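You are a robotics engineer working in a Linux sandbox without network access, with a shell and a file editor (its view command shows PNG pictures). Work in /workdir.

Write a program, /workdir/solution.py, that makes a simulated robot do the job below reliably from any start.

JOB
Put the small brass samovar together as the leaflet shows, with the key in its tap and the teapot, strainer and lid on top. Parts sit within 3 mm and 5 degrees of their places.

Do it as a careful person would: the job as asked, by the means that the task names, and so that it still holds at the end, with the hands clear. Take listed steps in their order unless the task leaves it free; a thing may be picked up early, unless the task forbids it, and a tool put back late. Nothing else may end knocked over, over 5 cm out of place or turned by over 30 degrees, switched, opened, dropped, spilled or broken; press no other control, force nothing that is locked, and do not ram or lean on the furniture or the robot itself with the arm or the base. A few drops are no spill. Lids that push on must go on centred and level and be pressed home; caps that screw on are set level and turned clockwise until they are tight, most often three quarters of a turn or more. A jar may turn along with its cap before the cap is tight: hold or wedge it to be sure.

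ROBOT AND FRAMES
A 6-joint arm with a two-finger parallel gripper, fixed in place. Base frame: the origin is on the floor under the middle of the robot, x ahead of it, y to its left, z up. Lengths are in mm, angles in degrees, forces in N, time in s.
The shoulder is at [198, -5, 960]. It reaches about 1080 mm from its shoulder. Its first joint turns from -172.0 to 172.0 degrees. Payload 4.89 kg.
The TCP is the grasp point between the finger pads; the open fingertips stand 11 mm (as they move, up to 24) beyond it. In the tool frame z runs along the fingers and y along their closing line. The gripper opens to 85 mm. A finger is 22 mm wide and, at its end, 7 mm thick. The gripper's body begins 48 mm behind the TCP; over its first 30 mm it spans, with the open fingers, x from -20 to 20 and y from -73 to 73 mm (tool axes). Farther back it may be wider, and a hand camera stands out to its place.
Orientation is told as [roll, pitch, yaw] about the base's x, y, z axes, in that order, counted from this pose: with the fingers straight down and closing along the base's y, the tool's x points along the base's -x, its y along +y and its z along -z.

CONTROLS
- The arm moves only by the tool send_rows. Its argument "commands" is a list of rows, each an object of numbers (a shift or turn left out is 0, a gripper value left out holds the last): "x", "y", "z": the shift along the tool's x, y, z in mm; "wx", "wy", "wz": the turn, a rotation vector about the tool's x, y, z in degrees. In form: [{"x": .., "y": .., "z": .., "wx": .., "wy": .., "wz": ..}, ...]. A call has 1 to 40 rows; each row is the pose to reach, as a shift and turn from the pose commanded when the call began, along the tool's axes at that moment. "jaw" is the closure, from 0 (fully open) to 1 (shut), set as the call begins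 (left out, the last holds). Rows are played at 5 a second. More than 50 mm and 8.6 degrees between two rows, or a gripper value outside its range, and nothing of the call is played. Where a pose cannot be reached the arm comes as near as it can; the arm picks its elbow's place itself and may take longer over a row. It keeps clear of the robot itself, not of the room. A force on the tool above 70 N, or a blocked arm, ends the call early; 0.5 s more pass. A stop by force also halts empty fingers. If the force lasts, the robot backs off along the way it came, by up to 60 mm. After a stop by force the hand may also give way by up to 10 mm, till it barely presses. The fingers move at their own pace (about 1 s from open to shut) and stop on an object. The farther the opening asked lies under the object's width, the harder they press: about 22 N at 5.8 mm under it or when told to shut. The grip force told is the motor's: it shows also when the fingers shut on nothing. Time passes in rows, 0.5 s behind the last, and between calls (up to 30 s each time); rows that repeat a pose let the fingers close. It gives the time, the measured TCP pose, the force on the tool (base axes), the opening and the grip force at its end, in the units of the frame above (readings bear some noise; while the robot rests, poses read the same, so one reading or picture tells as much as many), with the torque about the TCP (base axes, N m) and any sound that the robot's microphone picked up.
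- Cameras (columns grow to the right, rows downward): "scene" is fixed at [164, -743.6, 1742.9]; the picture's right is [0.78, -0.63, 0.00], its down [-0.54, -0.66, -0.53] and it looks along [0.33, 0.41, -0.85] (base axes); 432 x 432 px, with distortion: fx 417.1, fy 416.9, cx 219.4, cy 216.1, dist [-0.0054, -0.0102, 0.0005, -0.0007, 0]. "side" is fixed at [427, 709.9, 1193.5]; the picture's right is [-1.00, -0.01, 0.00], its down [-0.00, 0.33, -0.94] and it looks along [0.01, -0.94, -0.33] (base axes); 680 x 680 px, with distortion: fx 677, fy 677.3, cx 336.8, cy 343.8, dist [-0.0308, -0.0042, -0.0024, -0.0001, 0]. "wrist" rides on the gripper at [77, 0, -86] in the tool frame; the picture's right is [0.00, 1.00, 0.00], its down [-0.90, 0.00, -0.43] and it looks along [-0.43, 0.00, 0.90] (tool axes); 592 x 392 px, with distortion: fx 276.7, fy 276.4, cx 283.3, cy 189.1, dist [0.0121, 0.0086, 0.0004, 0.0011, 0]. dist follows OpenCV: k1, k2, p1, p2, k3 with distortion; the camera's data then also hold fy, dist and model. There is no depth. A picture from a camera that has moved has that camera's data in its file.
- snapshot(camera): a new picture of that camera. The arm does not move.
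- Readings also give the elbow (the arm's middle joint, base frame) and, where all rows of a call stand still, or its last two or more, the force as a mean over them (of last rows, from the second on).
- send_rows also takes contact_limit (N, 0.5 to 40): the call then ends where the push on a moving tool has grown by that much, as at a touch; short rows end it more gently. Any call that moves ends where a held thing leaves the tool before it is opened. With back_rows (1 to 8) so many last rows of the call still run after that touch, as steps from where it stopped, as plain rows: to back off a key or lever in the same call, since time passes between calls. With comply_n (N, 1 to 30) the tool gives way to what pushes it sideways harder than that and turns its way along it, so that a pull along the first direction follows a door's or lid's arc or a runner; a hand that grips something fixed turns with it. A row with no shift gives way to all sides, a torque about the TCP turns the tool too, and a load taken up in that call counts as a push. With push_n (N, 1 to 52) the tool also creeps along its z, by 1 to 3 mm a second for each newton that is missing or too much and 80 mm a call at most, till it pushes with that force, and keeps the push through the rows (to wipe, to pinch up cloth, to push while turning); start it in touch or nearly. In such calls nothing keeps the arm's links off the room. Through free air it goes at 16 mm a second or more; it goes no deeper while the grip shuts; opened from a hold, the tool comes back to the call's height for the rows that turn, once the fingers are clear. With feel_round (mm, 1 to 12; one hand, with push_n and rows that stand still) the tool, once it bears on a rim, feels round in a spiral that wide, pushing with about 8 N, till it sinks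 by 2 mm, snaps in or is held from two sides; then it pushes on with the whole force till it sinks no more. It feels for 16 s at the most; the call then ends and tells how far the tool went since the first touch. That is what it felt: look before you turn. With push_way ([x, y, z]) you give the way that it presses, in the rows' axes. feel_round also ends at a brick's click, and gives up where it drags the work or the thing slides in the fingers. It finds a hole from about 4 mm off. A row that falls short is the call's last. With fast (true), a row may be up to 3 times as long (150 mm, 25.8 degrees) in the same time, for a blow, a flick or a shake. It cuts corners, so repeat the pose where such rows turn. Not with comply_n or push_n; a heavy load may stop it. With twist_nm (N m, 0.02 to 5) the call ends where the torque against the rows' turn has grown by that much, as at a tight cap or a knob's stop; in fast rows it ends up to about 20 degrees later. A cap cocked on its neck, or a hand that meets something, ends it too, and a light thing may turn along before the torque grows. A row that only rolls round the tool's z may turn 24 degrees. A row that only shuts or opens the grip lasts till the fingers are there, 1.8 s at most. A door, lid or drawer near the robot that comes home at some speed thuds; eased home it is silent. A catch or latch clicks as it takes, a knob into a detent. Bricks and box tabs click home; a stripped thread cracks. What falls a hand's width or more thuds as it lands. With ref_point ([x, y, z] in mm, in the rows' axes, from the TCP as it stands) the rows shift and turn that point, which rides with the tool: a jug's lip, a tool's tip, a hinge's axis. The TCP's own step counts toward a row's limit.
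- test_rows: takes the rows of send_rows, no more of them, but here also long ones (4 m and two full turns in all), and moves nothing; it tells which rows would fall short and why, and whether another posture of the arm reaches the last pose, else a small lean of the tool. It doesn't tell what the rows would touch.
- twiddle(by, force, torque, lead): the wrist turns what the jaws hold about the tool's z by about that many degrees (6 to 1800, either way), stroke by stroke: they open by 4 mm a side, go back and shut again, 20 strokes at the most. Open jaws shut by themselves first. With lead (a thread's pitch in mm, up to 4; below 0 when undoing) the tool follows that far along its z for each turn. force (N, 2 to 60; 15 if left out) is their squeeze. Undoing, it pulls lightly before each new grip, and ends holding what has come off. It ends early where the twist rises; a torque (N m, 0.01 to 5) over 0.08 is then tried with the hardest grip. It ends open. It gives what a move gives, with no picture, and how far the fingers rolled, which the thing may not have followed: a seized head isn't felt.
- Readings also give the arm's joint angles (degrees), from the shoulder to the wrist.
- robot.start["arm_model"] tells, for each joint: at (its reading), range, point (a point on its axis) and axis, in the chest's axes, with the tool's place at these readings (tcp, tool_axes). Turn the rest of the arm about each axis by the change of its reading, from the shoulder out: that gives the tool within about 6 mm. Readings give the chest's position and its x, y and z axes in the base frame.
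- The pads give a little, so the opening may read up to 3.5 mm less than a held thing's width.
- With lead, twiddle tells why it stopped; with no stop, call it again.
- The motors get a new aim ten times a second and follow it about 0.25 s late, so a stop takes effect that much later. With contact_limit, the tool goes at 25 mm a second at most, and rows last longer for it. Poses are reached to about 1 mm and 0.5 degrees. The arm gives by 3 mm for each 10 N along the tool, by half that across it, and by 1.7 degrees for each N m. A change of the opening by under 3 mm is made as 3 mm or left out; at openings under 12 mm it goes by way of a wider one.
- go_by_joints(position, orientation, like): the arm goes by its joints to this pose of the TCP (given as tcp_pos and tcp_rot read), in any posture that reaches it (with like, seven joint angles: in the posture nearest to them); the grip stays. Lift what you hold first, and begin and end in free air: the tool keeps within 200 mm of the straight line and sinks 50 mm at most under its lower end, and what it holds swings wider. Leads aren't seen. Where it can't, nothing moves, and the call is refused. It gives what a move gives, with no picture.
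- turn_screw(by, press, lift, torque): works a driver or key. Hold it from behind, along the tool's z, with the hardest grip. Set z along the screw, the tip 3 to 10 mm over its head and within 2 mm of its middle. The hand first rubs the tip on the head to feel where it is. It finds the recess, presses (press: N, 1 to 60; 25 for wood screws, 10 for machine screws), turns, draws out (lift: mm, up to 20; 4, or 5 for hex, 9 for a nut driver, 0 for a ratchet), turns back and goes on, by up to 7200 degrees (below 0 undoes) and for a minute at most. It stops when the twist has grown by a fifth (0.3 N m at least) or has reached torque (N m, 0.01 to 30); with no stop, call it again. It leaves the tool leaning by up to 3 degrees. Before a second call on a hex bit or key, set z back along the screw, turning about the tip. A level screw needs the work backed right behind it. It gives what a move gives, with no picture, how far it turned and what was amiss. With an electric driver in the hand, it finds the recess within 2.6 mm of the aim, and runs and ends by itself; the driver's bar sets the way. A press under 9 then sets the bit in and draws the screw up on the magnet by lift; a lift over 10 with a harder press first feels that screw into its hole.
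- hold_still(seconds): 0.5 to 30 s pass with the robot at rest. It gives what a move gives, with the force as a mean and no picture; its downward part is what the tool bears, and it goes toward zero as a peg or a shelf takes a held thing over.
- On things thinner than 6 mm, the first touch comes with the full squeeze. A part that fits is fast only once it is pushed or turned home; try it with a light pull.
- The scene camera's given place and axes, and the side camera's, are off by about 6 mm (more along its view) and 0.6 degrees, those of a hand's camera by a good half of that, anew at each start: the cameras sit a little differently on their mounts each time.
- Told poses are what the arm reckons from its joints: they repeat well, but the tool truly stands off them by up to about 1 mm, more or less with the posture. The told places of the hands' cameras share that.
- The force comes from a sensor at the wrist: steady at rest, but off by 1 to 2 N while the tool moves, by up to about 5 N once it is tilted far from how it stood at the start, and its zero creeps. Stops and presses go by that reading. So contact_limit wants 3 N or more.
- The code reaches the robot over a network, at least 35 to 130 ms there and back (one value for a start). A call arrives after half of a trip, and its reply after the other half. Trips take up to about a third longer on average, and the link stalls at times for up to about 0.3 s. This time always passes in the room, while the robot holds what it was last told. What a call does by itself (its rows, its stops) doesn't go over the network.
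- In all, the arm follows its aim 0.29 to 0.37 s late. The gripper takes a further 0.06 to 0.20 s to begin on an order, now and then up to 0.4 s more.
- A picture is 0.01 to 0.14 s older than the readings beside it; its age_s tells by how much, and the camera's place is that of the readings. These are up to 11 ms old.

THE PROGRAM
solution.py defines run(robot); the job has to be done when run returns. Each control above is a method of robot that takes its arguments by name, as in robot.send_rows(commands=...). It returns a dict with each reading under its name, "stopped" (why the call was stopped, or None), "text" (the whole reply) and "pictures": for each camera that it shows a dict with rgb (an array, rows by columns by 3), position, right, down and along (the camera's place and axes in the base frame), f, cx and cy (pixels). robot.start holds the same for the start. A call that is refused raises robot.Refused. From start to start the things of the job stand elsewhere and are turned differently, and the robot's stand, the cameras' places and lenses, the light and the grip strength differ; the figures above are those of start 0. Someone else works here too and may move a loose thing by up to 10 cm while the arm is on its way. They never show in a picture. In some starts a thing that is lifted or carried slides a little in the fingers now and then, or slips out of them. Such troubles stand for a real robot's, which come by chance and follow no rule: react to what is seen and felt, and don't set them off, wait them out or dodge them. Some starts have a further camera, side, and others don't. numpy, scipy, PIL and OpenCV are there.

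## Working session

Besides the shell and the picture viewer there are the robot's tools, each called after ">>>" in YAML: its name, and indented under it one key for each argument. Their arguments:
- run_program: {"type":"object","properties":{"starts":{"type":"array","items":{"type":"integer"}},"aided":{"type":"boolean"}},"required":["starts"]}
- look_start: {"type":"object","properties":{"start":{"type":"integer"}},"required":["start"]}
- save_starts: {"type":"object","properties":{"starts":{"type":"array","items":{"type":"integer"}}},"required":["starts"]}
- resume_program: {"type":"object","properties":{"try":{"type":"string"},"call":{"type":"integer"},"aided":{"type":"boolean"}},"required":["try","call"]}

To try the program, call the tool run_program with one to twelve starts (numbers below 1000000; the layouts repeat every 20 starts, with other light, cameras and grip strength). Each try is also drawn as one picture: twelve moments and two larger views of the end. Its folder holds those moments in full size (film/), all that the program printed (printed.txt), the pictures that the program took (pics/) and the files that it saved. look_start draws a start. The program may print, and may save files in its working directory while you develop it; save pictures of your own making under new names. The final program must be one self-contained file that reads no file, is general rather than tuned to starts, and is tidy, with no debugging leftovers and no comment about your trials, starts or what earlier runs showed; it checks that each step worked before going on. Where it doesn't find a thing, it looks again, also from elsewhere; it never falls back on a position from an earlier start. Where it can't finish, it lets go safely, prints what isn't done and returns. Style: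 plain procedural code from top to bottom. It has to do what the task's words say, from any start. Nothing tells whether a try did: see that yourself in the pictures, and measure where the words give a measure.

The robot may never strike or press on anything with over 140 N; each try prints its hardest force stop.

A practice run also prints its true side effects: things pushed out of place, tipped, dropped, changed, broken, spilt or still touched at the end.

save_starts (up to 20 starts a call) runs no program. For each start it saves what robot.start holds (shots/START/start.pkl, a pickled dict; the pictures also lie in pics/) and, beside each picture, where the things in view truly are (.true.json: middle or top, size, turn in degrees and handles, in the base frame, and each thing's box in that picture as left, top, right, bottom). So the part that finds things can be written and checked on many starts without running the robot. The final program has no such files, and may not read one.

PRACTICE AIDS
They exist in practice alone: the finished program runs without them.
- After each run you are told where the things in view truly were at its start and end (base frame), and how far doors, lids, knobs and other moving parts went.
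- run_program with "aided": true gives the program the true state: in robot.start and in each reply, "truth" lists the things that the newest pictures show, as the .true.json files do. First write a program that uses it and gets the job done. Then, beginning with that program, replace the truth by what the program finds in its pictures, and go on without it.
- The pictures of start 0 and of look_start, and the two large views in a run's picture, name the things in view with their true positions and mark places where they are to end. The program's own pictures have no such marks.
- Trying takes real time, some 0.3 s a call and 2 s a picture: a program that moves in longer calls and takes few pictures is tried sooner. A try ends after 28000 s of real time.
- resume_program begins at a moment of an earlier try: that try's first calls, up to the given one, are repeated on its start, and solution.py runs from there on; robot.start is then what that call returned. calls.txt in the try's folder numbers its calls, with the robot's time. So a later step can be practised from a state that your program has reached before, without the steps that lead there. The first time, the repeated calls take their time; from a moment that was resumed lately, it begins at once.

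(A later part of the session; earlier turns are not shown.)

```bash
cd /workdir; ls -la; ls src runs; wc -l src/*.py *.py
```

```text
total 116
drwxr-xr-x  8 agent agent  4096 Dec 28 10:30 .
drwxr-xr-x 22 root  root   4096 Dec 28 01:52 ..
-rw-r--r--  1 agent agent  2580 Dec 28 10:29 collect.py
-rw-r--r--  1 agent agent  1450 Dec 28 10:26 dev.py
-rw-r--r--  1 agent agent   654 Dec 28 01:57 explore1.py
-rw-r--r--  1 agent agent   771 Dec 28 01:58 explore2.py
-rw-r--r--  1 agent agent  1592 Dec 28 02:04 explore3.py
-rw-r--r--  1 agent agent  2748 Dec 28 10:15 explore4.py
-rw-r--r--  1 agent agent  1175 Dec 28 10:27 explore5.py
-rw-r--r--  1 agent agent  1637 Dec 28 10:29 fake.py
-rw-r--r--  1 agent agent  3449 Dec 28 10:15 lib0.py
drwxr-xr-x  2 agent agent  4096 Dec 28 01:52 pics
drwxr-xr-x 15 agent agent  4096 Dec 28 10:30 runs
drwxr-xr-x 22 agent agent  4096 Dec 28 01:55 shots
-rw-r--r--  1 agent agent 29327 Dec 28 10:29 solution.py
drwxr-xr-x  2 agent agent  4096 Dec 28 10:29 src
drwxr-xr-x  3 agent agent  4096 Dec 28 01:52 start0
-rw-r--r--  1 agent agent  1025 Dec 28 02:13 t1.py
-rw-r--r--  1 agent agent  1009 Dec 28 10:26 t2.py
drwxr-xr-x  2 agent agent  4096 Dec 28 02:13 v
-rw-r--r--  1 agent agent  1498 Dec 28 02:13 vis.py
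runs:
002_start6
003_start6
004_start4
005_start2
006_start17
007_start17
008_start17
009_start20
009_start23
009_start25
009_start26
009_start29
009_start30

src:
a_shapes.py
b_fit.py
d_motion.py
  258 src/a_shapes.py
  119 src/b_fit.py
  161 src/d_motion.py
   42 collect.py
   19 dev.py
   11 explore1.py
   12 explore2.py
   22 explore3.py
   40 explore4.py
   18 explore5.py
   24 fake.py
   60 lib0.py
  581 solution.py
   15 t1.py
   14 t2.py
   25 vis.py
 1421 total
```

```bash
cd /workdir; cat src/a_shapes.py
```

```text
"""Assembles the small brass samovar as its leaflet shows.

Every part is modelled as a few turned (lathe) pieces. The hand camera finds the
parts by matching the models' outlines to its pictures, on the table, in the hand
and on the growing samovar. Lengths are in mm and poses are 4 x 4 matrices.
"""
import cv2
import numpy as np
from scipy.spatial import cKDTree
from scipy.spatial.transform import Rotation

UP = np.array([0.0, 0.0, 1.0])
BOARD = 9.0  # thickness of the felt boards


# ---------------------------------------------------------------- geometry

def unit(v):
    v = np.asarray(v, float)
    return v / np.maximum(np.linalg.norm(v, axis=-1, keepdims=True), 1e-9)


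def frame(rot=np.eye(3), pos=(0, 0, 0)):
    pose = np.eye(4)
    pose[:3, :3], pose[:3, 3] = rot, pos
    return pose


def shift(*xyz):
    return frame(pos=np.ravel(xyz))


def turn(axis, degrees):
    return frame(Rotation.from_rotvec(unit(axis) * degrees, degrees=True).as_matrix())


def inverse(pose):
    return frame(pose[:3, :3].T, -pose[:3, :3].T @ pose[:3, 3])


def apply(pose, points):
    return np.asarray(points, float) @ pose[:3, :3].T + pose[:3, 3]


def angle(a, b):
    return np.degrees(np.arccos(np.clip(unit(a) @ unit(b), -1, 1)))


def wrap(degrees, period=360):
    return (degrees + period / 2) % period - period / 2


def heading(v):
    return np.degrees(np.arctan2(v[1], v[0]))


def swing(a, b):
    """The shortest rotation that takes direction a to direction b."""
    axis = np.cross(a, b)
    return turn(axis if np.linalg.norm(axis) > 1e-9 else np.cross(a, [1, 0.1, 0]), angle(a, b))


# ---------------------------------------------------------------- shapes

def lathe(colour, profile, origin=(0, 0, 0), axis=UP):
    """A turned piece. The profile runs anticlockwise; (r, z, 1) marks a crease that shows."""
    return [(colour, profile, shift(origin) @ swing(UP, axis))]


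def pipe(colour, *joints):
    """A bent rod through joints (x, y, z, radius)."""
    pieces = []
    for a, b in zip(np.array(joints[:-1], float), np.array(joints[1:], float)):
        length = np.linalg.norm(b[:3] - a[:3])
        pieces += lathe(colour, [(0, 0), (a[3], 0, -1), (b[3], length, -1), (0, length)], a[:3], b[:3] - a[:3])
    return pieces


PIECES = {
    "foot": lathe("brass", [
        (0, 0), (52, 0), (52, 4.5, 1), (47, 7), (46, 8.5), (44, 8), (36, 14), (29, 20), (24.5, 27), (25, 32),
        (30.5, 32), (30.5, 36, 1), (21.5, 36), (21.5, 43), (19, 46, 1), (0, 46)]),
    "grate": lathe("brass", [
        (23, 0), (28, 0), (28, 3), (26.5, 6), (26.5, 21), (28, 24), (28, 26), (21.5, 26), (21.5, 31), (19, 34),
        (17, 34, 1), (17, 24), (23, 24)]),
    "boiler": lathe("brass", [
        (23, 0), (28.5, 0), (28.5, 5), (27, 8), (40, 17), (49, 28), (55, 39), (54, 43), (54, 91), (55, 94),
        (55, 102), (56, 104), (52, 104, 1), (52, 40), (18, 40), (18, 140), (16, 140, 1), (16, 10), (23, 10)])
    + lathe("brass", [(0, 17), (5, 18), (8.5, 25), (8.5, 39), (9, 42, 1), (5, 42, 1), (5, 25), (0, 25)], (0, -80, 0))
    + pipe("brass", (0, -50, 31, 5), (0, -73, 31, 5))
    + pipe("brass", (0, -87, 31, 4), (0, -95, 31, 4), (0, -99.5, 26, 4), (0, -101, 11, 4))
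    + [piece for s in (-1, 1) for piece in
       lathe("wood", [(0, -19), (5, -19), (7, -10), (7, 10), (5, 19), (0, 19)], (79 * s, 0, 97), (0, 1, 0))
       + pipe("brass", (49 * s, 22, 77, 2.5), (68 * s, 22, 80, 2.5), (79 * s, 22, 97, 2.5))
       + pipe("brass", (49 * s, -22, 77, 2.5), (68 * s, -22, 80, 2.5), (79 * s, -22, 97, 2.5))],
    "key": lathe("brass", [
        (0, 0), (3.3, 0), (4, 3), (4, 17), (7.5, 17), (7.5, 20), (3.5, 22.5), (3, 27), (0, 27)])
    + [piece for centre in ((-7.5, 0, 32.5), (7.5, 0, 32.5), (0, 0, 42.5)) for piece in
       lathe("brass", [(4, -2), (7.5, -2), (7.5, 2), (4, 2)], centre, (0, 1, 0))],
    "boiler lid": lathe("brass", [
        (48, 0), (50, 0), (51, 6), (56, 6), (56, 8), (42, 15), (24, 22), (24, 27, 1), (19.5, 27, 1), (19.5, 20),
        (48, 6)])
    + [piece for s in (-1, 1) for piece in
       lathe("wood", [(0, 20), (5, 20), (7, 26), (7, 33), (4.5, 38), (0, 38)], (42 * s, 0, 0))],
    "crown": lathe("brass", [
        (19.5, 0), (24, 0), (24, 3), (22, 6), (22, 17), (28, 25), (28.5, 34), (29.5, 36, 1), (26.3, 36, 1), (26, 27),
        (19, 23), (19, 4)]),
    "teapot": lathe("china", [
        (0, 0), (24.5, 0), (24.5, 9), (33, 15), (38, 24), (39.5, 33), (38, 42), (32, 51), (24, 56), (24, 64, 1),
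        (20.5, 64, 1), (20.5, 54), (35, 35), (22, 12), (0, 12)])
    + pipe("china", (-37, 0, 27, 7), (-50, 0, 33, 6), (-57, 0, 48, 4.5), (-67, 0, 61, 3.5))
    + pipe("china", (30, 0, 51, 3.7), (47, 0, 56, 3.7), (56, 0, 52, 3.7), (59, 0, 43, 3.7), (54, 0, 33, 3.7),
           (38, 0, 25, 3.7)),
    "strainer": lathe("steel", [
        (0, 0), (17, 0), (19.5, 3), (19.5, 34), (24.5, 34), (24.5, 36, 1), (18, 36, 1), (18, 3), (0, 2)]),
    "teapot lid": lathe("china", [
        (0, 0), (15, 0), (16, 7), (25, 7), (25, 9), (17, 14), (6, 17), (0, 17)])
    + lathe("brass", [(0, 17), (4, 17), (7, 21), (7, 29), (4, 32), (0, 32)]),
    "holder": lathe("pine", [(0, 0), (13, 0), (13, 22, 1), (4.7, 22, 1), (4.7, 4), (0, 4)]),
}


def build_shape(pieces):
    """Samples a part's circles, its flanks and its skin, and fills a 1 mm grid with its body."""
    circles, flanks, skin, colours = [], [], [], []
    for colour, profile, place in pieces:
        corner = np.array([v[:2] for v in profile], float)
        side = np.roll(corner, -1, 0) - corner
        normal = unit(side[:, ::-1] * [1, -1])
        rot = place[:3, :3]

        def around(r, spacing):
            phi = np.linspace(0, 2 * np.pi, max(6, int(2 * np.pi * r / spacing)), endpoint=False)
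            return np.c_[np.cos(phi), np.sin(phi), 0 * phi] @ rot.T

        for k, (r, z) in enumerate(corner):
            mark = profile[k][2] if len(profile[k]) > 2 else 0
            if r > 0 and mark >= 0:
                out = around(r, np.clip(r / 12, 1.2, 4))
                circles.append(np.c_[apply(place, z * UP) + r * out, np.cross(rot[:, 2], out),
                                     normal[k - 1, 0] * out + normal[k - 1, 1] * rot[:, 2],
                                     normal[k, 0] * out + normal[k, 1] * rot[:, 2], np.full(len(out), mark)])
            count = max(1, round(np.linalg.norm(side[k]) / 3))
            for r, z in corner[k] + np.outer((np.arange(count) + 0.5) / count, side[k]):
                if r > 0:
                    flanks.append(np.r_[apply(place, z * UP), rot[:, 2], r, normal[k]])
                    out = around(r, 3.5)
                    skin.append(np.c_[apply(place, z * UP) + r * out, normal[k, 0] * out + normal[k, 1] * rot[:, 2]])
                    colours += [colour] * len(out)
    circles, skin = np.vstack(circles), np.vstack(skin)
    cloud = np.vstack([circles[:, :3], skin[:, :3]])
    low = np.floor(cloud.min(0)) - 3
    body = np.zeros((np.ceil(cloud.max(0)) + 4 - low).astype(int), bool)
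    for _, profile, place in pieces:
        corner = np.array([v[:2] for v in profile], float)
        z0, (radius, z1) = corner[:, 1].min() - 1, corner.max(0) + 1
        section = np.zeros((int(4 * (z1 - z0)) + 1, int(4 * radius) + 1), np.uint8)
        cv2.fillPoly(section, [np.int32(np.round(4 * (corner - [0, z0])))], 1)
        box = apply(place, [(x, y, z) for x in (-radius, radius) for y in (-radius, radius) for z in (z0, z1)]) - low
        span = [slice(max(0, int(a)), min(n, int(b) + 1)) for a, b, n in zip(box.min(0), box.max(0), body.shape)]
        local = apply(inverse(place), np.moveaxis(np.mgrid[tuple(span)], 0, -1) + low)
        row = np.clip(np.round(4 * (local[..., 2] - z0)), 0, section.shape[0] - 1).astype(int)
        col = np.clip(np.round(4 * np.hypot(local[..., 0], local[..., 1])), 0, section.shape[1] - 1).astype(int)
        body[tuple(span)] |= section[row, col] > 0
    sparse = cloud[np.unique(np.floor(cloud / 4), axis=0, return_index=True)[1]]
    return dict(circles=circles, flanks=np.array(flanks), skin=skin, colours=np.array(colours), cloud=sparse,
                body=body, low=low, height=cloud[:, 2].max(), radius=np.hypot(*cloud[:, :2].T).max())


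SHAPES = {name: build_shape(pieces) for name, pieces in PIECES.items()}


SHAPES["leaflet"] = dict(cloud=np.array([(x, y + f * (39 - y), 265 * f) for x in np.linspace(-210, 210, 31)
                                        for f in np.linspace(0, 1, 22) for y in (-96, 96)]))


def outline(shape, eye):
    """Points, tangents and outward directions of the edges that face an eye (part's frame)."""
    c = shape["circles"]
    sight = unit(eye - c[:, :3])
    before, after = (sight * c[:, 6:9]).sum(1), (sight * c[:, 9:12]).sum(1)
    c = c[(before * after < 0) | ((c[:, 12] > 0) & (before > 0))]
    points, tangents, outward = [c[:, :3]], [c[:, 3:6]], [unit(c[:, 6:9] + c[:, 9:12])]
    f = shape["flanks"][np.abs(shape["flanks"][:, 7]) > 0.1]
    centre, axis, r, n_r, n_z = f[:, :3], f[:, 3:6], f[:, 6:7], f[:, 7:8], f[:, 8:9]
    along = ((eye - centre) * axis).sum(1, keepdims=True)
    across = eye - centre - along * axis
    cos = (r - n_z / n_r * along) / np.maximum(np.linalg.norm(across, axis=1, keepdims=True), 1e-6)
    keep = (np.abs(cos) < 0.95).ravel() & (n_r.ravel() > 0)
    for side in (-1, 1):
        out = cos * unit(across) + side * np.sqrt(np.maximum(0, 1 - cos ** 2)) * np.cross(axis, unit(across))
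        points.append((centre + r * out)[keep])
        tangents.append((n_r * axis - n_z * out)[keep])
        outward.append((n_r * out + n_z * axis)[keep])
    return np.vstack(points), np.vstack(tangents), np.vstack(outward)


def hidden_by_part(shape, points, eye):
    """Which sight lines from points to an eye pass through a part (all in the part's frame)."""
    size = np.array(shape["body"].shape)
    start, way = points - shape["low"], unit(eye - points) + 1e-9
    ends = np.stack([-start / way, (size - 1 - start) / way])
    near, far = np.maximum(ends.min(0).max(1), 1.5), ends.max(0).min(1)
    hidden, crossing = np.zeros(len(points), bool), far > near
    if crossing.any():
        steps = np.minimum(near[crossing, None] + np.arange(0, (far - near).max(), 1.2), far[crossing, None])
        cell = (start[crossing, None] + steps[..., None] * way[crossing, None] + 0.5).astype(np.int32)
        hidden[crossing] = shape["body"][cell[..., 0], cell[..., 1], cell[..., 2]].any(1)
    return hidden


# ---------------------------------------------------------------- the robot's own shape

TOLD_MOUNT = shift(76.8, 0, -86.2) @ turn(UP, 90) @ turn((1, 0, 0), -25.5)


def tip_reach(opening):
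    """How far the fingertips stand beyond the TCP."""
    return np.sqrt(57.5 ** 2 - (opening / 2 - 5.7) ** 2) - 33


def hand_boxes(opening):
    """Fingers, links, palm and camera as boxes (low corner, high corner) in the tool frame."""
    h, tip = opening / 2, tip_reach(opening)
    finger = np.array([[(-11, h, tip - 38), (11, h + 7.5, tip)],
                       [(-7.5, h + 7, tip - 38), (7.5, h + 14.5, tip - 6)],
                       [(-14, h, tip - 46), (14, h + 22, tip - 35)],
                       [(-18, h, tip - 58), (18, h + 33, tip - 42)],
                       [(-20, min(h, 6), -95), (20, max(h + 33, 63), tip - 55)]])
    other = np.sort(finger * [1, -1, 1], axis=1)
    return np.concatenate([finger, other, [[(-38, -43, -150), (38, 43, -70)], [(30, -30, -150), (102, 30, -70)]]])


def hidden_by_hand(opening, points, eye):
    """Which sight lines from points to the hand's camera pass the fingers (tool frame)."""
    boxes = hand_boxes(opening)[:-1] + np.array([-1.0, 1.0])[:, None] * [0.8, 0.2, 0.8]
    ends = (boxes[None] - points[:, None, None]) / (eye - points + 1e-9)[:, None, None]
    return (np.maximum(ends.min(2).max(2), 0) < np.minimum(ends.max(2).min(2), 1)).any(1)


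def arm_posture(tool, shoulder):
    """Shoulder-to-wrist span, wrist roll and its zero direction, and the links as (from, to, radius)."""
    way = tool[:3, 2]
    knuckle = tool[:3, 3] - 242 * way
    flat = knuckle - shoulder
    pan = np.arctan2(flat[1], flat[0]) - np.arcsin(min(1, 134 / max(np.hypot(*flat[:2]), 1)))
    ahead, left = np.array([np.cos(pan), np.sin(pan), 0]), np.array([-np.sin(pan), np.cos(pan), 0])
    zero = unit(np.cross(left, way))
    wrist = knuckle + 100 * zero
    x, z = (wrist - shoulder) @ ahead, wrist[2] - shoulder[2]
    span = np.hypot(x, z)
    rise = np.arctan2(z, x) + np.arccos(np.clip((span ** 2 + 425 ** 2 - 392 ** 2) / (2 * 425 * span), -1, 1))
    elbow = shoulder + 425 * (np.cos(rise) * ahead + np.sin(rise) * UP)
    roll = np.degrees(np.arctan2(np.cross(zero, tool[:3, 0]) @ way, zero @ tool[:3, 0]))
    links = [(knuckle + 95 * way, knuckle - 25 * way, 48), (knuckle, wrist + 25 * zero, 48),
             (wrist, wrist - 150 * left, 48), (wrist - 127 * left, elbow + 7 * left, 48),
             (elbow - 10 * left, elbow + 165 * left, 66), (elbow + 138 * left, shoulder + 138 * left, 62)]
    return span, roll, zero, links
```

```bash
cd /workdir; cat src/b_fit.py src/d_motion.py
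```

```text
# ---------------------------------------------------------------- pictures and pose fitting

def camera_pose(picture):
    axes = Rotation.from_matrix(np.c_[picture["right"], picture["down"], picture["along"]])
    return frame(axes.as_matrix(), picture["position"])


def make_view(picture, told_mount, opening):
    """An undistorted hand-camera picture with the tool pose at which it was taken."""
    lens = np.array([[picture["f"], 0, picture["cx"]], [0, picture.get("fy", picture["f"]), picture["cy"]], [0, 0, 1]])
    image = np.asarray(picture["rgb"], np.float32)
    grid = cv2.initUndistortRectifyMap(lens, np.array(picture.get("dist", np.zeros(5)), float), None, lens,
                                       image.shape[1::-1], cv2.CV_32FC1)
    image = cv2.remap(image, *grid, cv2.INTER_CUBIC, borderMode=cv2.BORDER_REPLICATE)
    return dict(image=cv2.GaussianBlur(image, (0, 0), 0.6), focal=lens[[0, 1], [0, 1]], middle=lens[:2, 2],
                tool=camera_pose(picture) @ inverse(told_mount), opening=opening)


def project(view, in_camera):
    return in_camera[..., :2] / np.maximum(in_camera[..., 2:], 1) * view["focal"] + view["middle"]


def in_picture(view, pixels, border):
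    return ((pixels > border) & (pixels < np.array(view["image"].shape[1::-1]) - 1 - border)).all(-1)


def in_sight(view, mount, points, blockers):
    """Which points (base frame) the camera sees past the fingers and the given (name, pose) parts."""
    camera = view["tool"] @ mount
    seen = in_picture(view, project(view, apply(inverse(camera), points)), 6)
    seen &= ~hidden_by_hand(view["opening"], apply(inverse(view["tool"]), points), mount[:3, 3])
    for name, pose in blockers:
        if seen.any():
            back = inverse(pose)
            seen[seen] = ~hidden_by_part(SHAPES[name], apply(back, points[seen]), apply(back, camera[:3, 3]))
    return seen


def visible_edges(view, mount, name, pose, others):
    """The part's edge points and tangents (its own frame) that show in a view."""
    points, tangents, outward = outline(SHAPES[name], apply(inverse(pose) @ view["tool"], mount[:3, 3]))
    seen = in_sight(view, mount, apply(pose, points + 1.1 * outward), [(name, pose), *others])
    return points[seen], tangents[seen]


def edge_pixels(view, to_camera, points, tangents):
    pixels = project(view, apply(to_camera, points))
    along = unit(project(view, apply(to_camera, points + 0.1 * tangents)) - pixels)
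    return pixels, along[:, ::-1] * [1, -1]


def nearest_edges(view, pixels, normals, reach):
    """Offset along each normal to the likeliest colour step within reach, and the step's strength."""
    steps = np.arange(-reach - 1, reach + 1.1, 0.5)
    line = pixels[:, None] + steps[:, None] * normals[:, None]
    profile = 0
    for aside in (-1.2, 0, 1.2):
        where = np.float32(line + aside * (normals[:, ::-1] * [1, -1])[:, None])
        profile += cv2.remap(view["image"], where, None, cv2.INTER_LINEAR, borderMode=cv2.BORDER_REPLICATE) / 3
    slope = np.linalg.norm(profile[:, 2:] - profile[:, :-2], axis=2)
    left, mid, right = slope[:, :-2], slope[:, 1:-1], slope[:, 2:]
    merit = ((mid >= left) & (mid > right)) * mid / (mid + 12) * np.exp(-(steps[2:-2] / reach) ** 2)
    rows, best = np.arange(len(pixels)), merit.argmax(1)
    left, mid, right = left[rows, best], mid[rows, best], right[rows, best]
    offset = steps[2:-2][best] + np.clip(0.25 * (right - left) / np.maximum(2 * mid - left - right, 1e-3), -0.25, 0.25)
    return offset, np.where(merit[rows, best] > 0, mid ** 2 / (mid ** 2 + 8 ** 2), 0)


def nudge(step):
    return frame(Rotation.from_rotvec(step[3:]).as_matrix(), step[:3])


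def pose_error(pose, reference):
    """Shift and rotation vector (radians) from reference to pose, in the reference's frame."""
    change = inverse(reference) @ pose
    return np.r_[change[:3, 3], Rotation.from_matrix(change[:3, :3]).as_rotvec()]


def edge_equations(view, mount, pose, points, tangents, reach):
    """Edge offsets in pixels, their strengths, and their derivatives by the part's and the camera's pose."""
    to_camera = inverse(view["tool"] @ mount) @ pose
    pixels, normals = edge_pixels(view, to_camera, points, tangents)
    offset, strength = nearest_edges(view, pixels, normals, reach)
    p = apply(to_camera, points)
    pull = normals * view["focal"] / p[:, 2:]
    pull = np.c_[pull, -(pull * p[:, :2]).sum(1) / p[:, 2]]
    local = pull @ to_camera[:3, :3]
    return offset, strength, np.c_[local, np.cross(points, local), -pull, -np.cross(p, pull)]


def fit_pose(views, mount, name, pose, others=(), reaches=(5, 4, 3, 2.5, 2, 1.5, 1.5), slack=(20, 20),
             free_mount=False):
    """Moves a part's model (and on request the camera's mount) until its edges lie on those in the views.

    slack tells how far the given pose is trusted, as (mm, degrees) or six values in the part's frame.
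    Returns the pose, the share of edges that match in each view, and the mount.
    """
    slack = np.repeat(slack, 6 // len(slack)) * np.repeat([1, np.pi / 180], 3)
    trust = np.r_[slack, [5] * 3, [0.012] * 3] ** -2.0
    first_pose, first_mount, count = pose, mount, 12 if free_mount else 6
    for k, reach in enumerate(reaches):
        if k % 3 == 0:
            edges = [visible_edges(view, mount, name, pose, others) for view in views]
        normal, right = np.diag(trust), -trust * np.r_[pose_error(pose, first_pose), pose_error(mount, first_mount)]
        matches = np.full(len(views), np.nan)
        for i, (view, (points, tangents)) in enumerate(zip(views, edges)):
            if len(points) >= 12:
                offset, strength, slopes = edge_equations(view, mount, pose, points, tangents, reach)
                weight = strength / (1 + (offset / (0.35 * reach)) ** 2) ** 2
                normal = normal + slopes.T @ (slopes * weight[:, None])
                right = right + slopes.T @ (weight * offset)
                matches[i] = np.mean(strength * np.exp(-(offset / 0.9) ** 2))
        step = np.linalg.solve(normal[:count, :count], right[:count])
        pose = pose @ nudge(step[:6])
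        if free_mount:
            mount = mount @ nudge(step[6:])
    return pose, matches, mount


# ---------------------------------------------------------------- moving the arm

class GiveUp(Exception):
    """A step that cannot be carried out."""


def note(s, reply):
    """Keeps a reply's readings. Tool poses are reckoned in the frame of the camera's told places."""
    rot = Rotation.from_euler("xyz", reply["tcp_rot"], degrees=True).as_matrix() @ np.diag([-1.0, 1, -1])
    s.update(reply=reply, tool=frame(rot, reply["tcp_pos"] + s["offset"]), opening=max(0.0, reply["grip_width"]))
    return reply


def snapshot(s):
    view = make_view(s["robot"].snapshot(camera="wrist")["pictures"]["wrist"], TOLD_MOUNT, s["opening"])
    s["offset"] = s["offset"] + 0.6 * (view["tool"] - s["tool"])[:3, 3]
    s["tool"] = view["tool"]
    return view


def tool_pose(s, position, way, roll):
    """The tool pose with the fingers along way and the wrist rolled to the given reading."""
    zero = arm_posture(frame(np.c_[way, way, way], position), s["shoulder"])[2]
    x = turn(way, roll)[:3, :3] @ zero
    return frame(np.c_[x, np.cross(way, x), way], position)


def reachable(s, tool):
    span, roll = arm_posture(tool, s["shoulder"])[:2]
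    return 230 < span < 806 and abs(roll) < 166 and tool[2, 2] < -0.3


def leg(s, start, end, pace=40, spin=8):
    """Poses along a straight line; the wrist rolls the way that stays within its range."""
    rolls = [arm_posture(pose, s["shoulder"])[1] for pose in (start, end)]

    def between(f):
        mix = start + f * (end - start)
        return tool_pose(s, mix[:3, 3], unit(mix[:3, 2]), rolls[0] + f * (rolls[1] - rolls[0]))

    rough = [between(f) for f in np.linspace(0, 1, 7)]
    rate = 6 * max(np.degrees(np.linalg.norm(pose_error(a, b)[3:])) for a, b in zip(rough, rough[1:]))
    count = int(max(np.linalg.norm((end - start)[:3, 3]) / pace, rate / spin)) + 1
    return [between((k + 1) / count) for k in range(count)]


def move(s, *goals, pace=45, spin=8, opening=None, **options):
    """Goes through the goals in straight lines. Returns why it stopped early, or None."""
    poses = []
    for start, end in zip((s["tool"], *goals), goals):
        poses += leg(s, start, end, pace, spin)
        if np.linalg.norm((end - start)[:3, 3]) > 15 or angle(start[:3, 0], end[:3, 0]) > 5:
            poses.append(end)
    if opening is not None:
        options["jaw"] = float(np.clip(1 - opening / 85, 0, 1))
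    while poses:
        steps = [pose_error(pose, s["tool"]) for pose in poses[:40]]
        count = next((k for k, step in enumerate(steps) if k and np.linalg.norm(step[3:]) > 2.9), len(steps))
        rows = [dict(zip(("x", "y", "z", "wx", "wy", "wz"), map(float, np.r_[step[:3], np.degrees(step[3:])])))
                for step in steps[:count]]
        reply = note(s, s["robot"].send_rows(commands=rows, **options))
        if reply["stopped"]:
            return reply["stopped"]
        if np.linalg.norm((poses[count - 1] - s["tool"])[:3, 3]) > 12:
            return "fell short"
        poses = poses[count:]
        if poses:
            poses = leg(s, s["tool"], poses[0], pace, spin)[:-1] + poses
    return None


def set_jaws(s, opening):
    note(s, s["robot"].send_rows(commands=[{}, {}], jaw=float(np.clip(1 - opening / 85, 0, 1))))


def obstacles(s, skip=()):
    """All that is known to stand on the table, as a tree of points."""
    clouds = [apply(pose, SHAPES[name]["cloud"]) for name, pose in s["poses"].items() if name not in skip]
    return cKDTree(np.vstack(clouds + [np.zeros((1, 3))]))


def box_gap(points, boxes):
    """The least distance of points from boxes; negative inside."""
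    if not len(points):
        return np.inf
    excess = np.maximum(boxes[None, :, 0] - points[:, None], points[:, None] - boxes[None, :, 1])
    return (np.linalg.norm(np.maximum(excess, 0), axis=2) + np.minimum(excess.max(2), 0)).min()


def clearance(s, tree, tool, opening, load=None):
    """The gap, up to 40 mm, that hand, arm and load (points in the tool frame) leave to things and boards."""
    boxes = hand_boxes(opening)
    near = apply(inverse(tool), tree.data[tree.query_ball_point(apply(tool, (0, 0, -65)), 180)].reshape(-1, 3))
    near = near[(np.abs(near - [30, 0, -62]) < [112, 116, 128]).all(1)]
    lowest = tool[2, 3] + np.minimum(boxes[:, 0] * tool[2, :3], boxes[:, 1] * tool[2, :3]).sum(1).min()
    gaps = [40, box_gap(near, boxes), lowest - s["table"] - BOARD + 6]
    for a, b, radius in arm_posture(tool, s["shoulder"])[3]:
        gaps.append(tree.query(np.linspace(a, b, 10), distance_upper_bound=radius + 50)[0].min() - radius - 6)
    if load is not None:
        points = apply(tool, load)
        gaps += [tree.query(points, distance_upper_bound=40)[0].min() - 1, points[:, 2].min() - s["table"] - BOARD]
    return min(gaps)


def held_points(s):
    if s["held"]:
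        cloud = SHAPES[s["held"][0]]["cloud"]
        return apply(s["held"][1], cloud[::1 + len(cloud) // 500])
    return None


def within_reach(s, tool):
    """The pose, drawn in toward the shoulder as far as the arm needs."""
    inward = unit((s["shoulder"] - tool[:3, 3]) * [1, 1, 0])
    for _ in range(40):
        if arm_posture(tool, s["shoulder"])[0] > 800:
            tool = shift(8 * inward) @ tool
    return tool


def route(s, goal, opening):
    """Way points to the goal: straight if that is clear, else over the lowest clear level."""
    tree, load, start = obstacles(s), held_points(s), s["tool"]
    ends = [(pose[:3, 3], clearance(s, tree, pose, opening, load) - 2) for pose in (start, goal)]
    low, high = sorted((start[2, 3], goal[2, 3]))
    levels = [None] + [z for z in np.r_[low + 30:high:45, high + np.arange(0, 420, 35)]]
    for margin in (25, 12):
        for level in levels:
            goals = [goal] if level is None else [
                within_reach(s, shift(0, 0, level - pose[2, 3]) @ pose) for pose in (start, goal)
                if level > pose[2, 3] + 1] + [goal]
            poses = (pose for a, b in zip([start] + goals, goals) for pose in leg(s, a, b, 22, 12))
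            if all(arm_posture(pose, s["shoulder"])[0] < 810 and clearance(s, tree, pose, opening, load) >= min(
                    margin, *(gap + 0.1 * max(0, np.linalg.norm(pose[:3, 3] - p) - 90) for p, gap in ends))
                   for pose in poses):
                return goals
    raise GiveUp("no clear way for the arm")


def travel(s, goal, opening=None):
    """Goes to the goal on a clear way. Returns why it stopped early, or None."""
    goals = route(s, goal, max(s["opening"], opening or 0))
    return move(s, *goals, pace=36 if s["held"] else 46, opening=opening)


def viewpoint(s, tree, target, distance, roll, check=None):
    """A clear, reachable tool pose that has the target in the middle of the picture, near the asked one."""
    outward = unit((target - s["shoulder"]) * [1, 1, 0])
    choices = [(more, lean, aside) for more in (0, 30, 70, 130, 200) for lean in (0, 12, 24, 36, 46)
               for aside in (0, -25, 25, -50, 50)]
    for more, lean, aside in sorted(choices, key=lambda c: c[0] / 3 + c[1] + abs(c[2]) / 2):
        way = np.sin(np.radians(lean)) * outward - np.cos(np.radians(lean)) * UP
        tool = shift(target)
        for _ in range(3):
            tool = tool_pose(s, tool[:3, 3], way, np.clip(roll + aside, -160, 160))
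            tool[:3, 3] += target - apply(tool @ s["mount"], (0, 0, distance + more))
        if reachable(s, tool) and clearance(s, tree, tool, 85) > 16 and (check is None or check(tool)):
            return tool
    return None
```

```bash
cd /workdir; cat dev.py vis.py fake.py collect.py
```

```text
import glob, pickle, time
for f in sorted(glob.glob('/workdir/src/[a-y]_*.py')): exec(compile(open(f).read(),f,'exec'))
from vis import save, load
TN={'samovar foot':'foot','fire grate':'grate','samovar boiler':'boiler','tap key':'key','boiler lid':'boiler lid','teapot crown':'crown','small rose teapot':'teapot','tea strainer':'strainer','small rose teapot lid':'teapot lid','foot':'foot','boiler':'boiler','teapot':'teapot','teapot lid':'teapot lid'}
def truth_pose(t):
    n=TN[t['name']]; off={'boiler':[0,24.5],'teapot':[4,0]}.get(n,[0,0])
    return shift(t['centre'])@turn(UP,t['yaw'])@shift(*off,-t['size'][2]/2)
def start_mount(st):
    m=st['arm_model']; tool=frame(np.array(m['tool_axes']).T,st['tcp_pos']); return inverse(tool)@camera_pose(st['pictures']['wrist'])
def draw(view,mount,items,centre=None,half=90,size=440,others=(),dots=True):
    cam=inverse(view['tool']@mount)
    n,pose=items[0]
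    c=project(view,apply(cam@pose,[0,0,SHAPES[n]['height']*.6])) if centre is None else np.array(centre,float)
    s=size/(2*half); M=np.array([[s,0,size/2-s*c[0]],[0,s,size/2-s*c[1]]])
    im=np.uint8(np.clip(cv2.warpAffine(view['image'],M,(size,size),flags=cv2.INTER_CUBIC),0,255))
    for n,pose in items if dots else []:
        P,T=visible_edges(view,mount,n,pose,others)
        for p in project(view,apply(cam@pose,P)): cv2.circle(im,tuple(np.int32(np.round((p@M[:,:2].T+M[:,2])*16))),14,(255,0,255),-1,cv2.LINE_AA,4)
    return im
import numpy as np, cv2, pickle, glob
def proj(c,P):
    P=np.asarray(P,float)-c['position']; x=P@c['right']; y=P@c['down']; z=P@c['along']; x=x/z; y=y/z
    k1,k2,p1,p2,k3=c['dist']; r=x*x+y*y; g=1+k1*r+k2*r*r+k3*r**3
    return np.stack([c['f']*(x*g+2*p1*x*y+p2*(r+2*x*x))+c['cx'],c['fy']*(y*g+p1*(r+2*y*y)+2*p2*x*y)+c['cy']],-1)
def plane(c,o,u,v,ur,vr,s,grid=5):
    U,V=np.meshgrid(np.arange(ur[0],ur[1],1/s),np.arange(vr[1],vr[0],-1/s))
    m=proj(c,o+U[...,None]*u+V[...,None]*v).astype(np.float32)
    im=cv2.remap(c['rgb'],m[...,0],m[...,1],cv2.INTER_CUBIC)
    im=(255*(im/255.)**0.75).astype(np.uint8)
    g=im.copy()
    for a in range(-200,200,grid):
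        x=int(round((a-ur[0])*s)); y=int(round((vr[1]-a)*s)); col=(0,255,255) if a%(2*grid)==0 else (255,255,255)
        cv2.line(g,(x,0),(x,9999),col,1); cv2.line(g,(0,y),(9999,y),col,1)
    im=cv2.addWeighted(im,.72,g,.28,0)
    for a in range(-200,200,2*grid):
        x=int(round((a-ur[0])*s)); y=int(round((vr[1]-a)*s))
        cv2.putText(im,str(a),(x+2,12),0,.4,(255,0,0),1); cv2.putText(im,str(a),(2,y-2),0,.4,(255,0,0),1)
    return im
def save(n,ims,cols):
    h=max(i.shape[0] for i in ims); w=max(i.shape[1] for i in ims); rows=-(-len(ims)//cols)
    M=np.zeros((h*rows,w*cols,3),np.uint8)
    for k,i in enumerate(ims): M[h*(k//cols):h*(k//cols)+i.shape[0],w*(k%cols):w*(k%cols)+i.shape[1]]=i
    cv2.imwrite(n,M[...,::-1])
def load(run,f='pics.pkl'): return pickle.load(open(glob.glob(f'runs/{run:03d}_*/'+f)[0],'rb'))
"""kinematic stand-in for the robot: checks rows, no physics, blank pictures"""
import numpy as np, pickle, json, sys, time
from scipy.spatial.transform import Rotation as Rot
class Fake:
    def __init__(s,n):
        s.start=pickle.load(open(f'shots/{n}/start.pkl','rb')); s.p=np.array(s.start['tcp_pos']); s.R=np.diag([-1.,1,-1]); s.w=85; s.rows=0; s.calls=0
        s.start['truth']=[t for c in ('scene','side') for t in json.load(open(f'shots/{n}/pics/000_{c}.true.json'))['things']]
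    def rep(s): return dict(stopped=None,tcp_pos=list(s.p),tcp_rot=list(Rot.from_matrix(s.R@np.diag([-1.,1,-1])).as_euler('xyz',degrees=True)),grip_width=s.w)
    def send_rows(s,commands,jaw=None,**k):
        assert 0<len(commands)<=40; a=np.zeros(3); A=Rot.identity(); s.rows+=len(commands); s.calls+=1
        for r in commands:
            b=np.array([r.get(q,0) for q in 'xyz']); B=Rot.from_rotvec([r.get(q,0) for q in ('wx','wy','wz')],degrees=True)
            assert np.linalg.norm(b-a)<50 and np.degrees((A.inv()*B).magnitude())<8.6,(a,b); a,A=b,B
        s.p=s.p+s.R@a; s.R=s.R@A.as_matrix()
        if jaw is not None: s.w=85*(1-jaw)
        return s.rep()
    def snapshot(s,camera):
        q=dict(s.start['pictures']['wrist']); c,n=np.cos(np.radians(25.5)),np.sin(np.radians(25.5))
        q.update(position=s.p+s.R@[76.8,0,-86.2],right=s.R@[0,1,0],down=s.R@[-c,0,-n],along=s.R@[-n,0,c]); return dict(pictures={'wrist':q})
if __name__=='__main__':
    import runpy,os
    g=runpy.run_path('solution.py')
    for n in sys.argv[1:]:
        f=Fake(int(n)); t=time.time(); g['run'](f); print(n,f.calls,f.rows*.2,round(time.time()-t,1))

import pickle, time
TN={'samovar foot':'foot','fire grate':'grate','samovar boiler':'boiler','tap key':'key','boiler lid':'boiler lid','teapot crown':'crown','small rose teapot':'teapot','tea strainer':'strainer','small rose teapot lid':'teapot lid','samovar leaflet':'leaflet'}
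class Spy:
    def __init__(s,r): s.r=r; s.start=r.start; s.T={}; s.n=0; s.t=time.time(); s.eat(r.start)
    def eat(s,q):
        for t in q.get('truth',[]): s.T[TN.get(t['name'],t['name'])]=t
    def __getattr__(s,k):
        def f(**kw):
            s.n+=1
            if s.n>300 or time.time()-s.t>900: raise RuntimeError('guard')
            q=getattr(s.r,k)(**kw); s.eat(q); s.last=q; return q
        return f
def tp(n,t):
    off={'boiler':[0,24.5],'teapot':[4,0]}.get(n,[0,0])
    return shift(t['centre'])@turn(UP,t['yaw'])@shift(*off,-t['size'][2]/2)
def run(robot):
    robot=Spy(robot); out=[]
    s=dict(robot=robot,offset=np.zeros(3),shoulder=np.array(robot.start['arm_model']['point'][0])+robot.start['chest position'],mount=TOLD_MOUNT,table=740,held=None,poses={})
    note(s,robot.start)
    def sync(): s['poses']={n:tp(n,t) for n,t in robot.T.items() if n in SHAPES}
    def shot(**k):
        snapshot(s); out.append(dict(robot.last['pictures']['wrist'],T=dict(robot.T),w=s['opening'],**k)); sync()
    sync()
    try:
        for x,y in [(520,220),(520,-60),(520,-340),(520,-620),(760,-620),(760,-340),(760,-60),(760,220)]:
            travel(s,viewpoint(s,obstacles(s),np.array([x,y,740.]),420,0),85); shot(k='survey')
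        print({n:(t['centre'],t['yaw']) for n,t in robot.T.items() if n=='leaflet' or 'board' in n})
        if FULL:
          sign=1
          for n in ['boiler','crown','key','foot','grate','boiler lid','teapot','strainer','teapot lid']:
            for roll in (-105*sign,0,105*sign):
                c=apply(s['poses'][n],[0,0,SHAPES[n]['height']*.75]); d={'boiler':215,'teapot':175,'foot':165,'boiler lid':165}.get(n,150)
                travel(s,viewpoint(s,obstacles(s),c,d,roll),85); shot(k='close',name=n)
            sign=-sign
            if n in('foot','boiler lid','teapot lid','crown'):
                c=apply(s['poses'][n],[0,0,20]); o=unit((c-s['shoulder'])*[1,1,0])
                for lean in ((-25,30) if n=='foot' else (35,)):
                    t=tool_pose(s,c,np.sin(np.radians(lean))*o-np.cos(np.radians(lean))*UP,0); t[:3,3]+=c-apply(t@s['mount'],(0,0,180))
                    if reachable(s,t) and clearance(s,obstacles(s),t,85)>15: travel(s,t); shot(k='close',name=n)
    finally:
        pickle.dump(out,open('pics.pkl','wb'))
```

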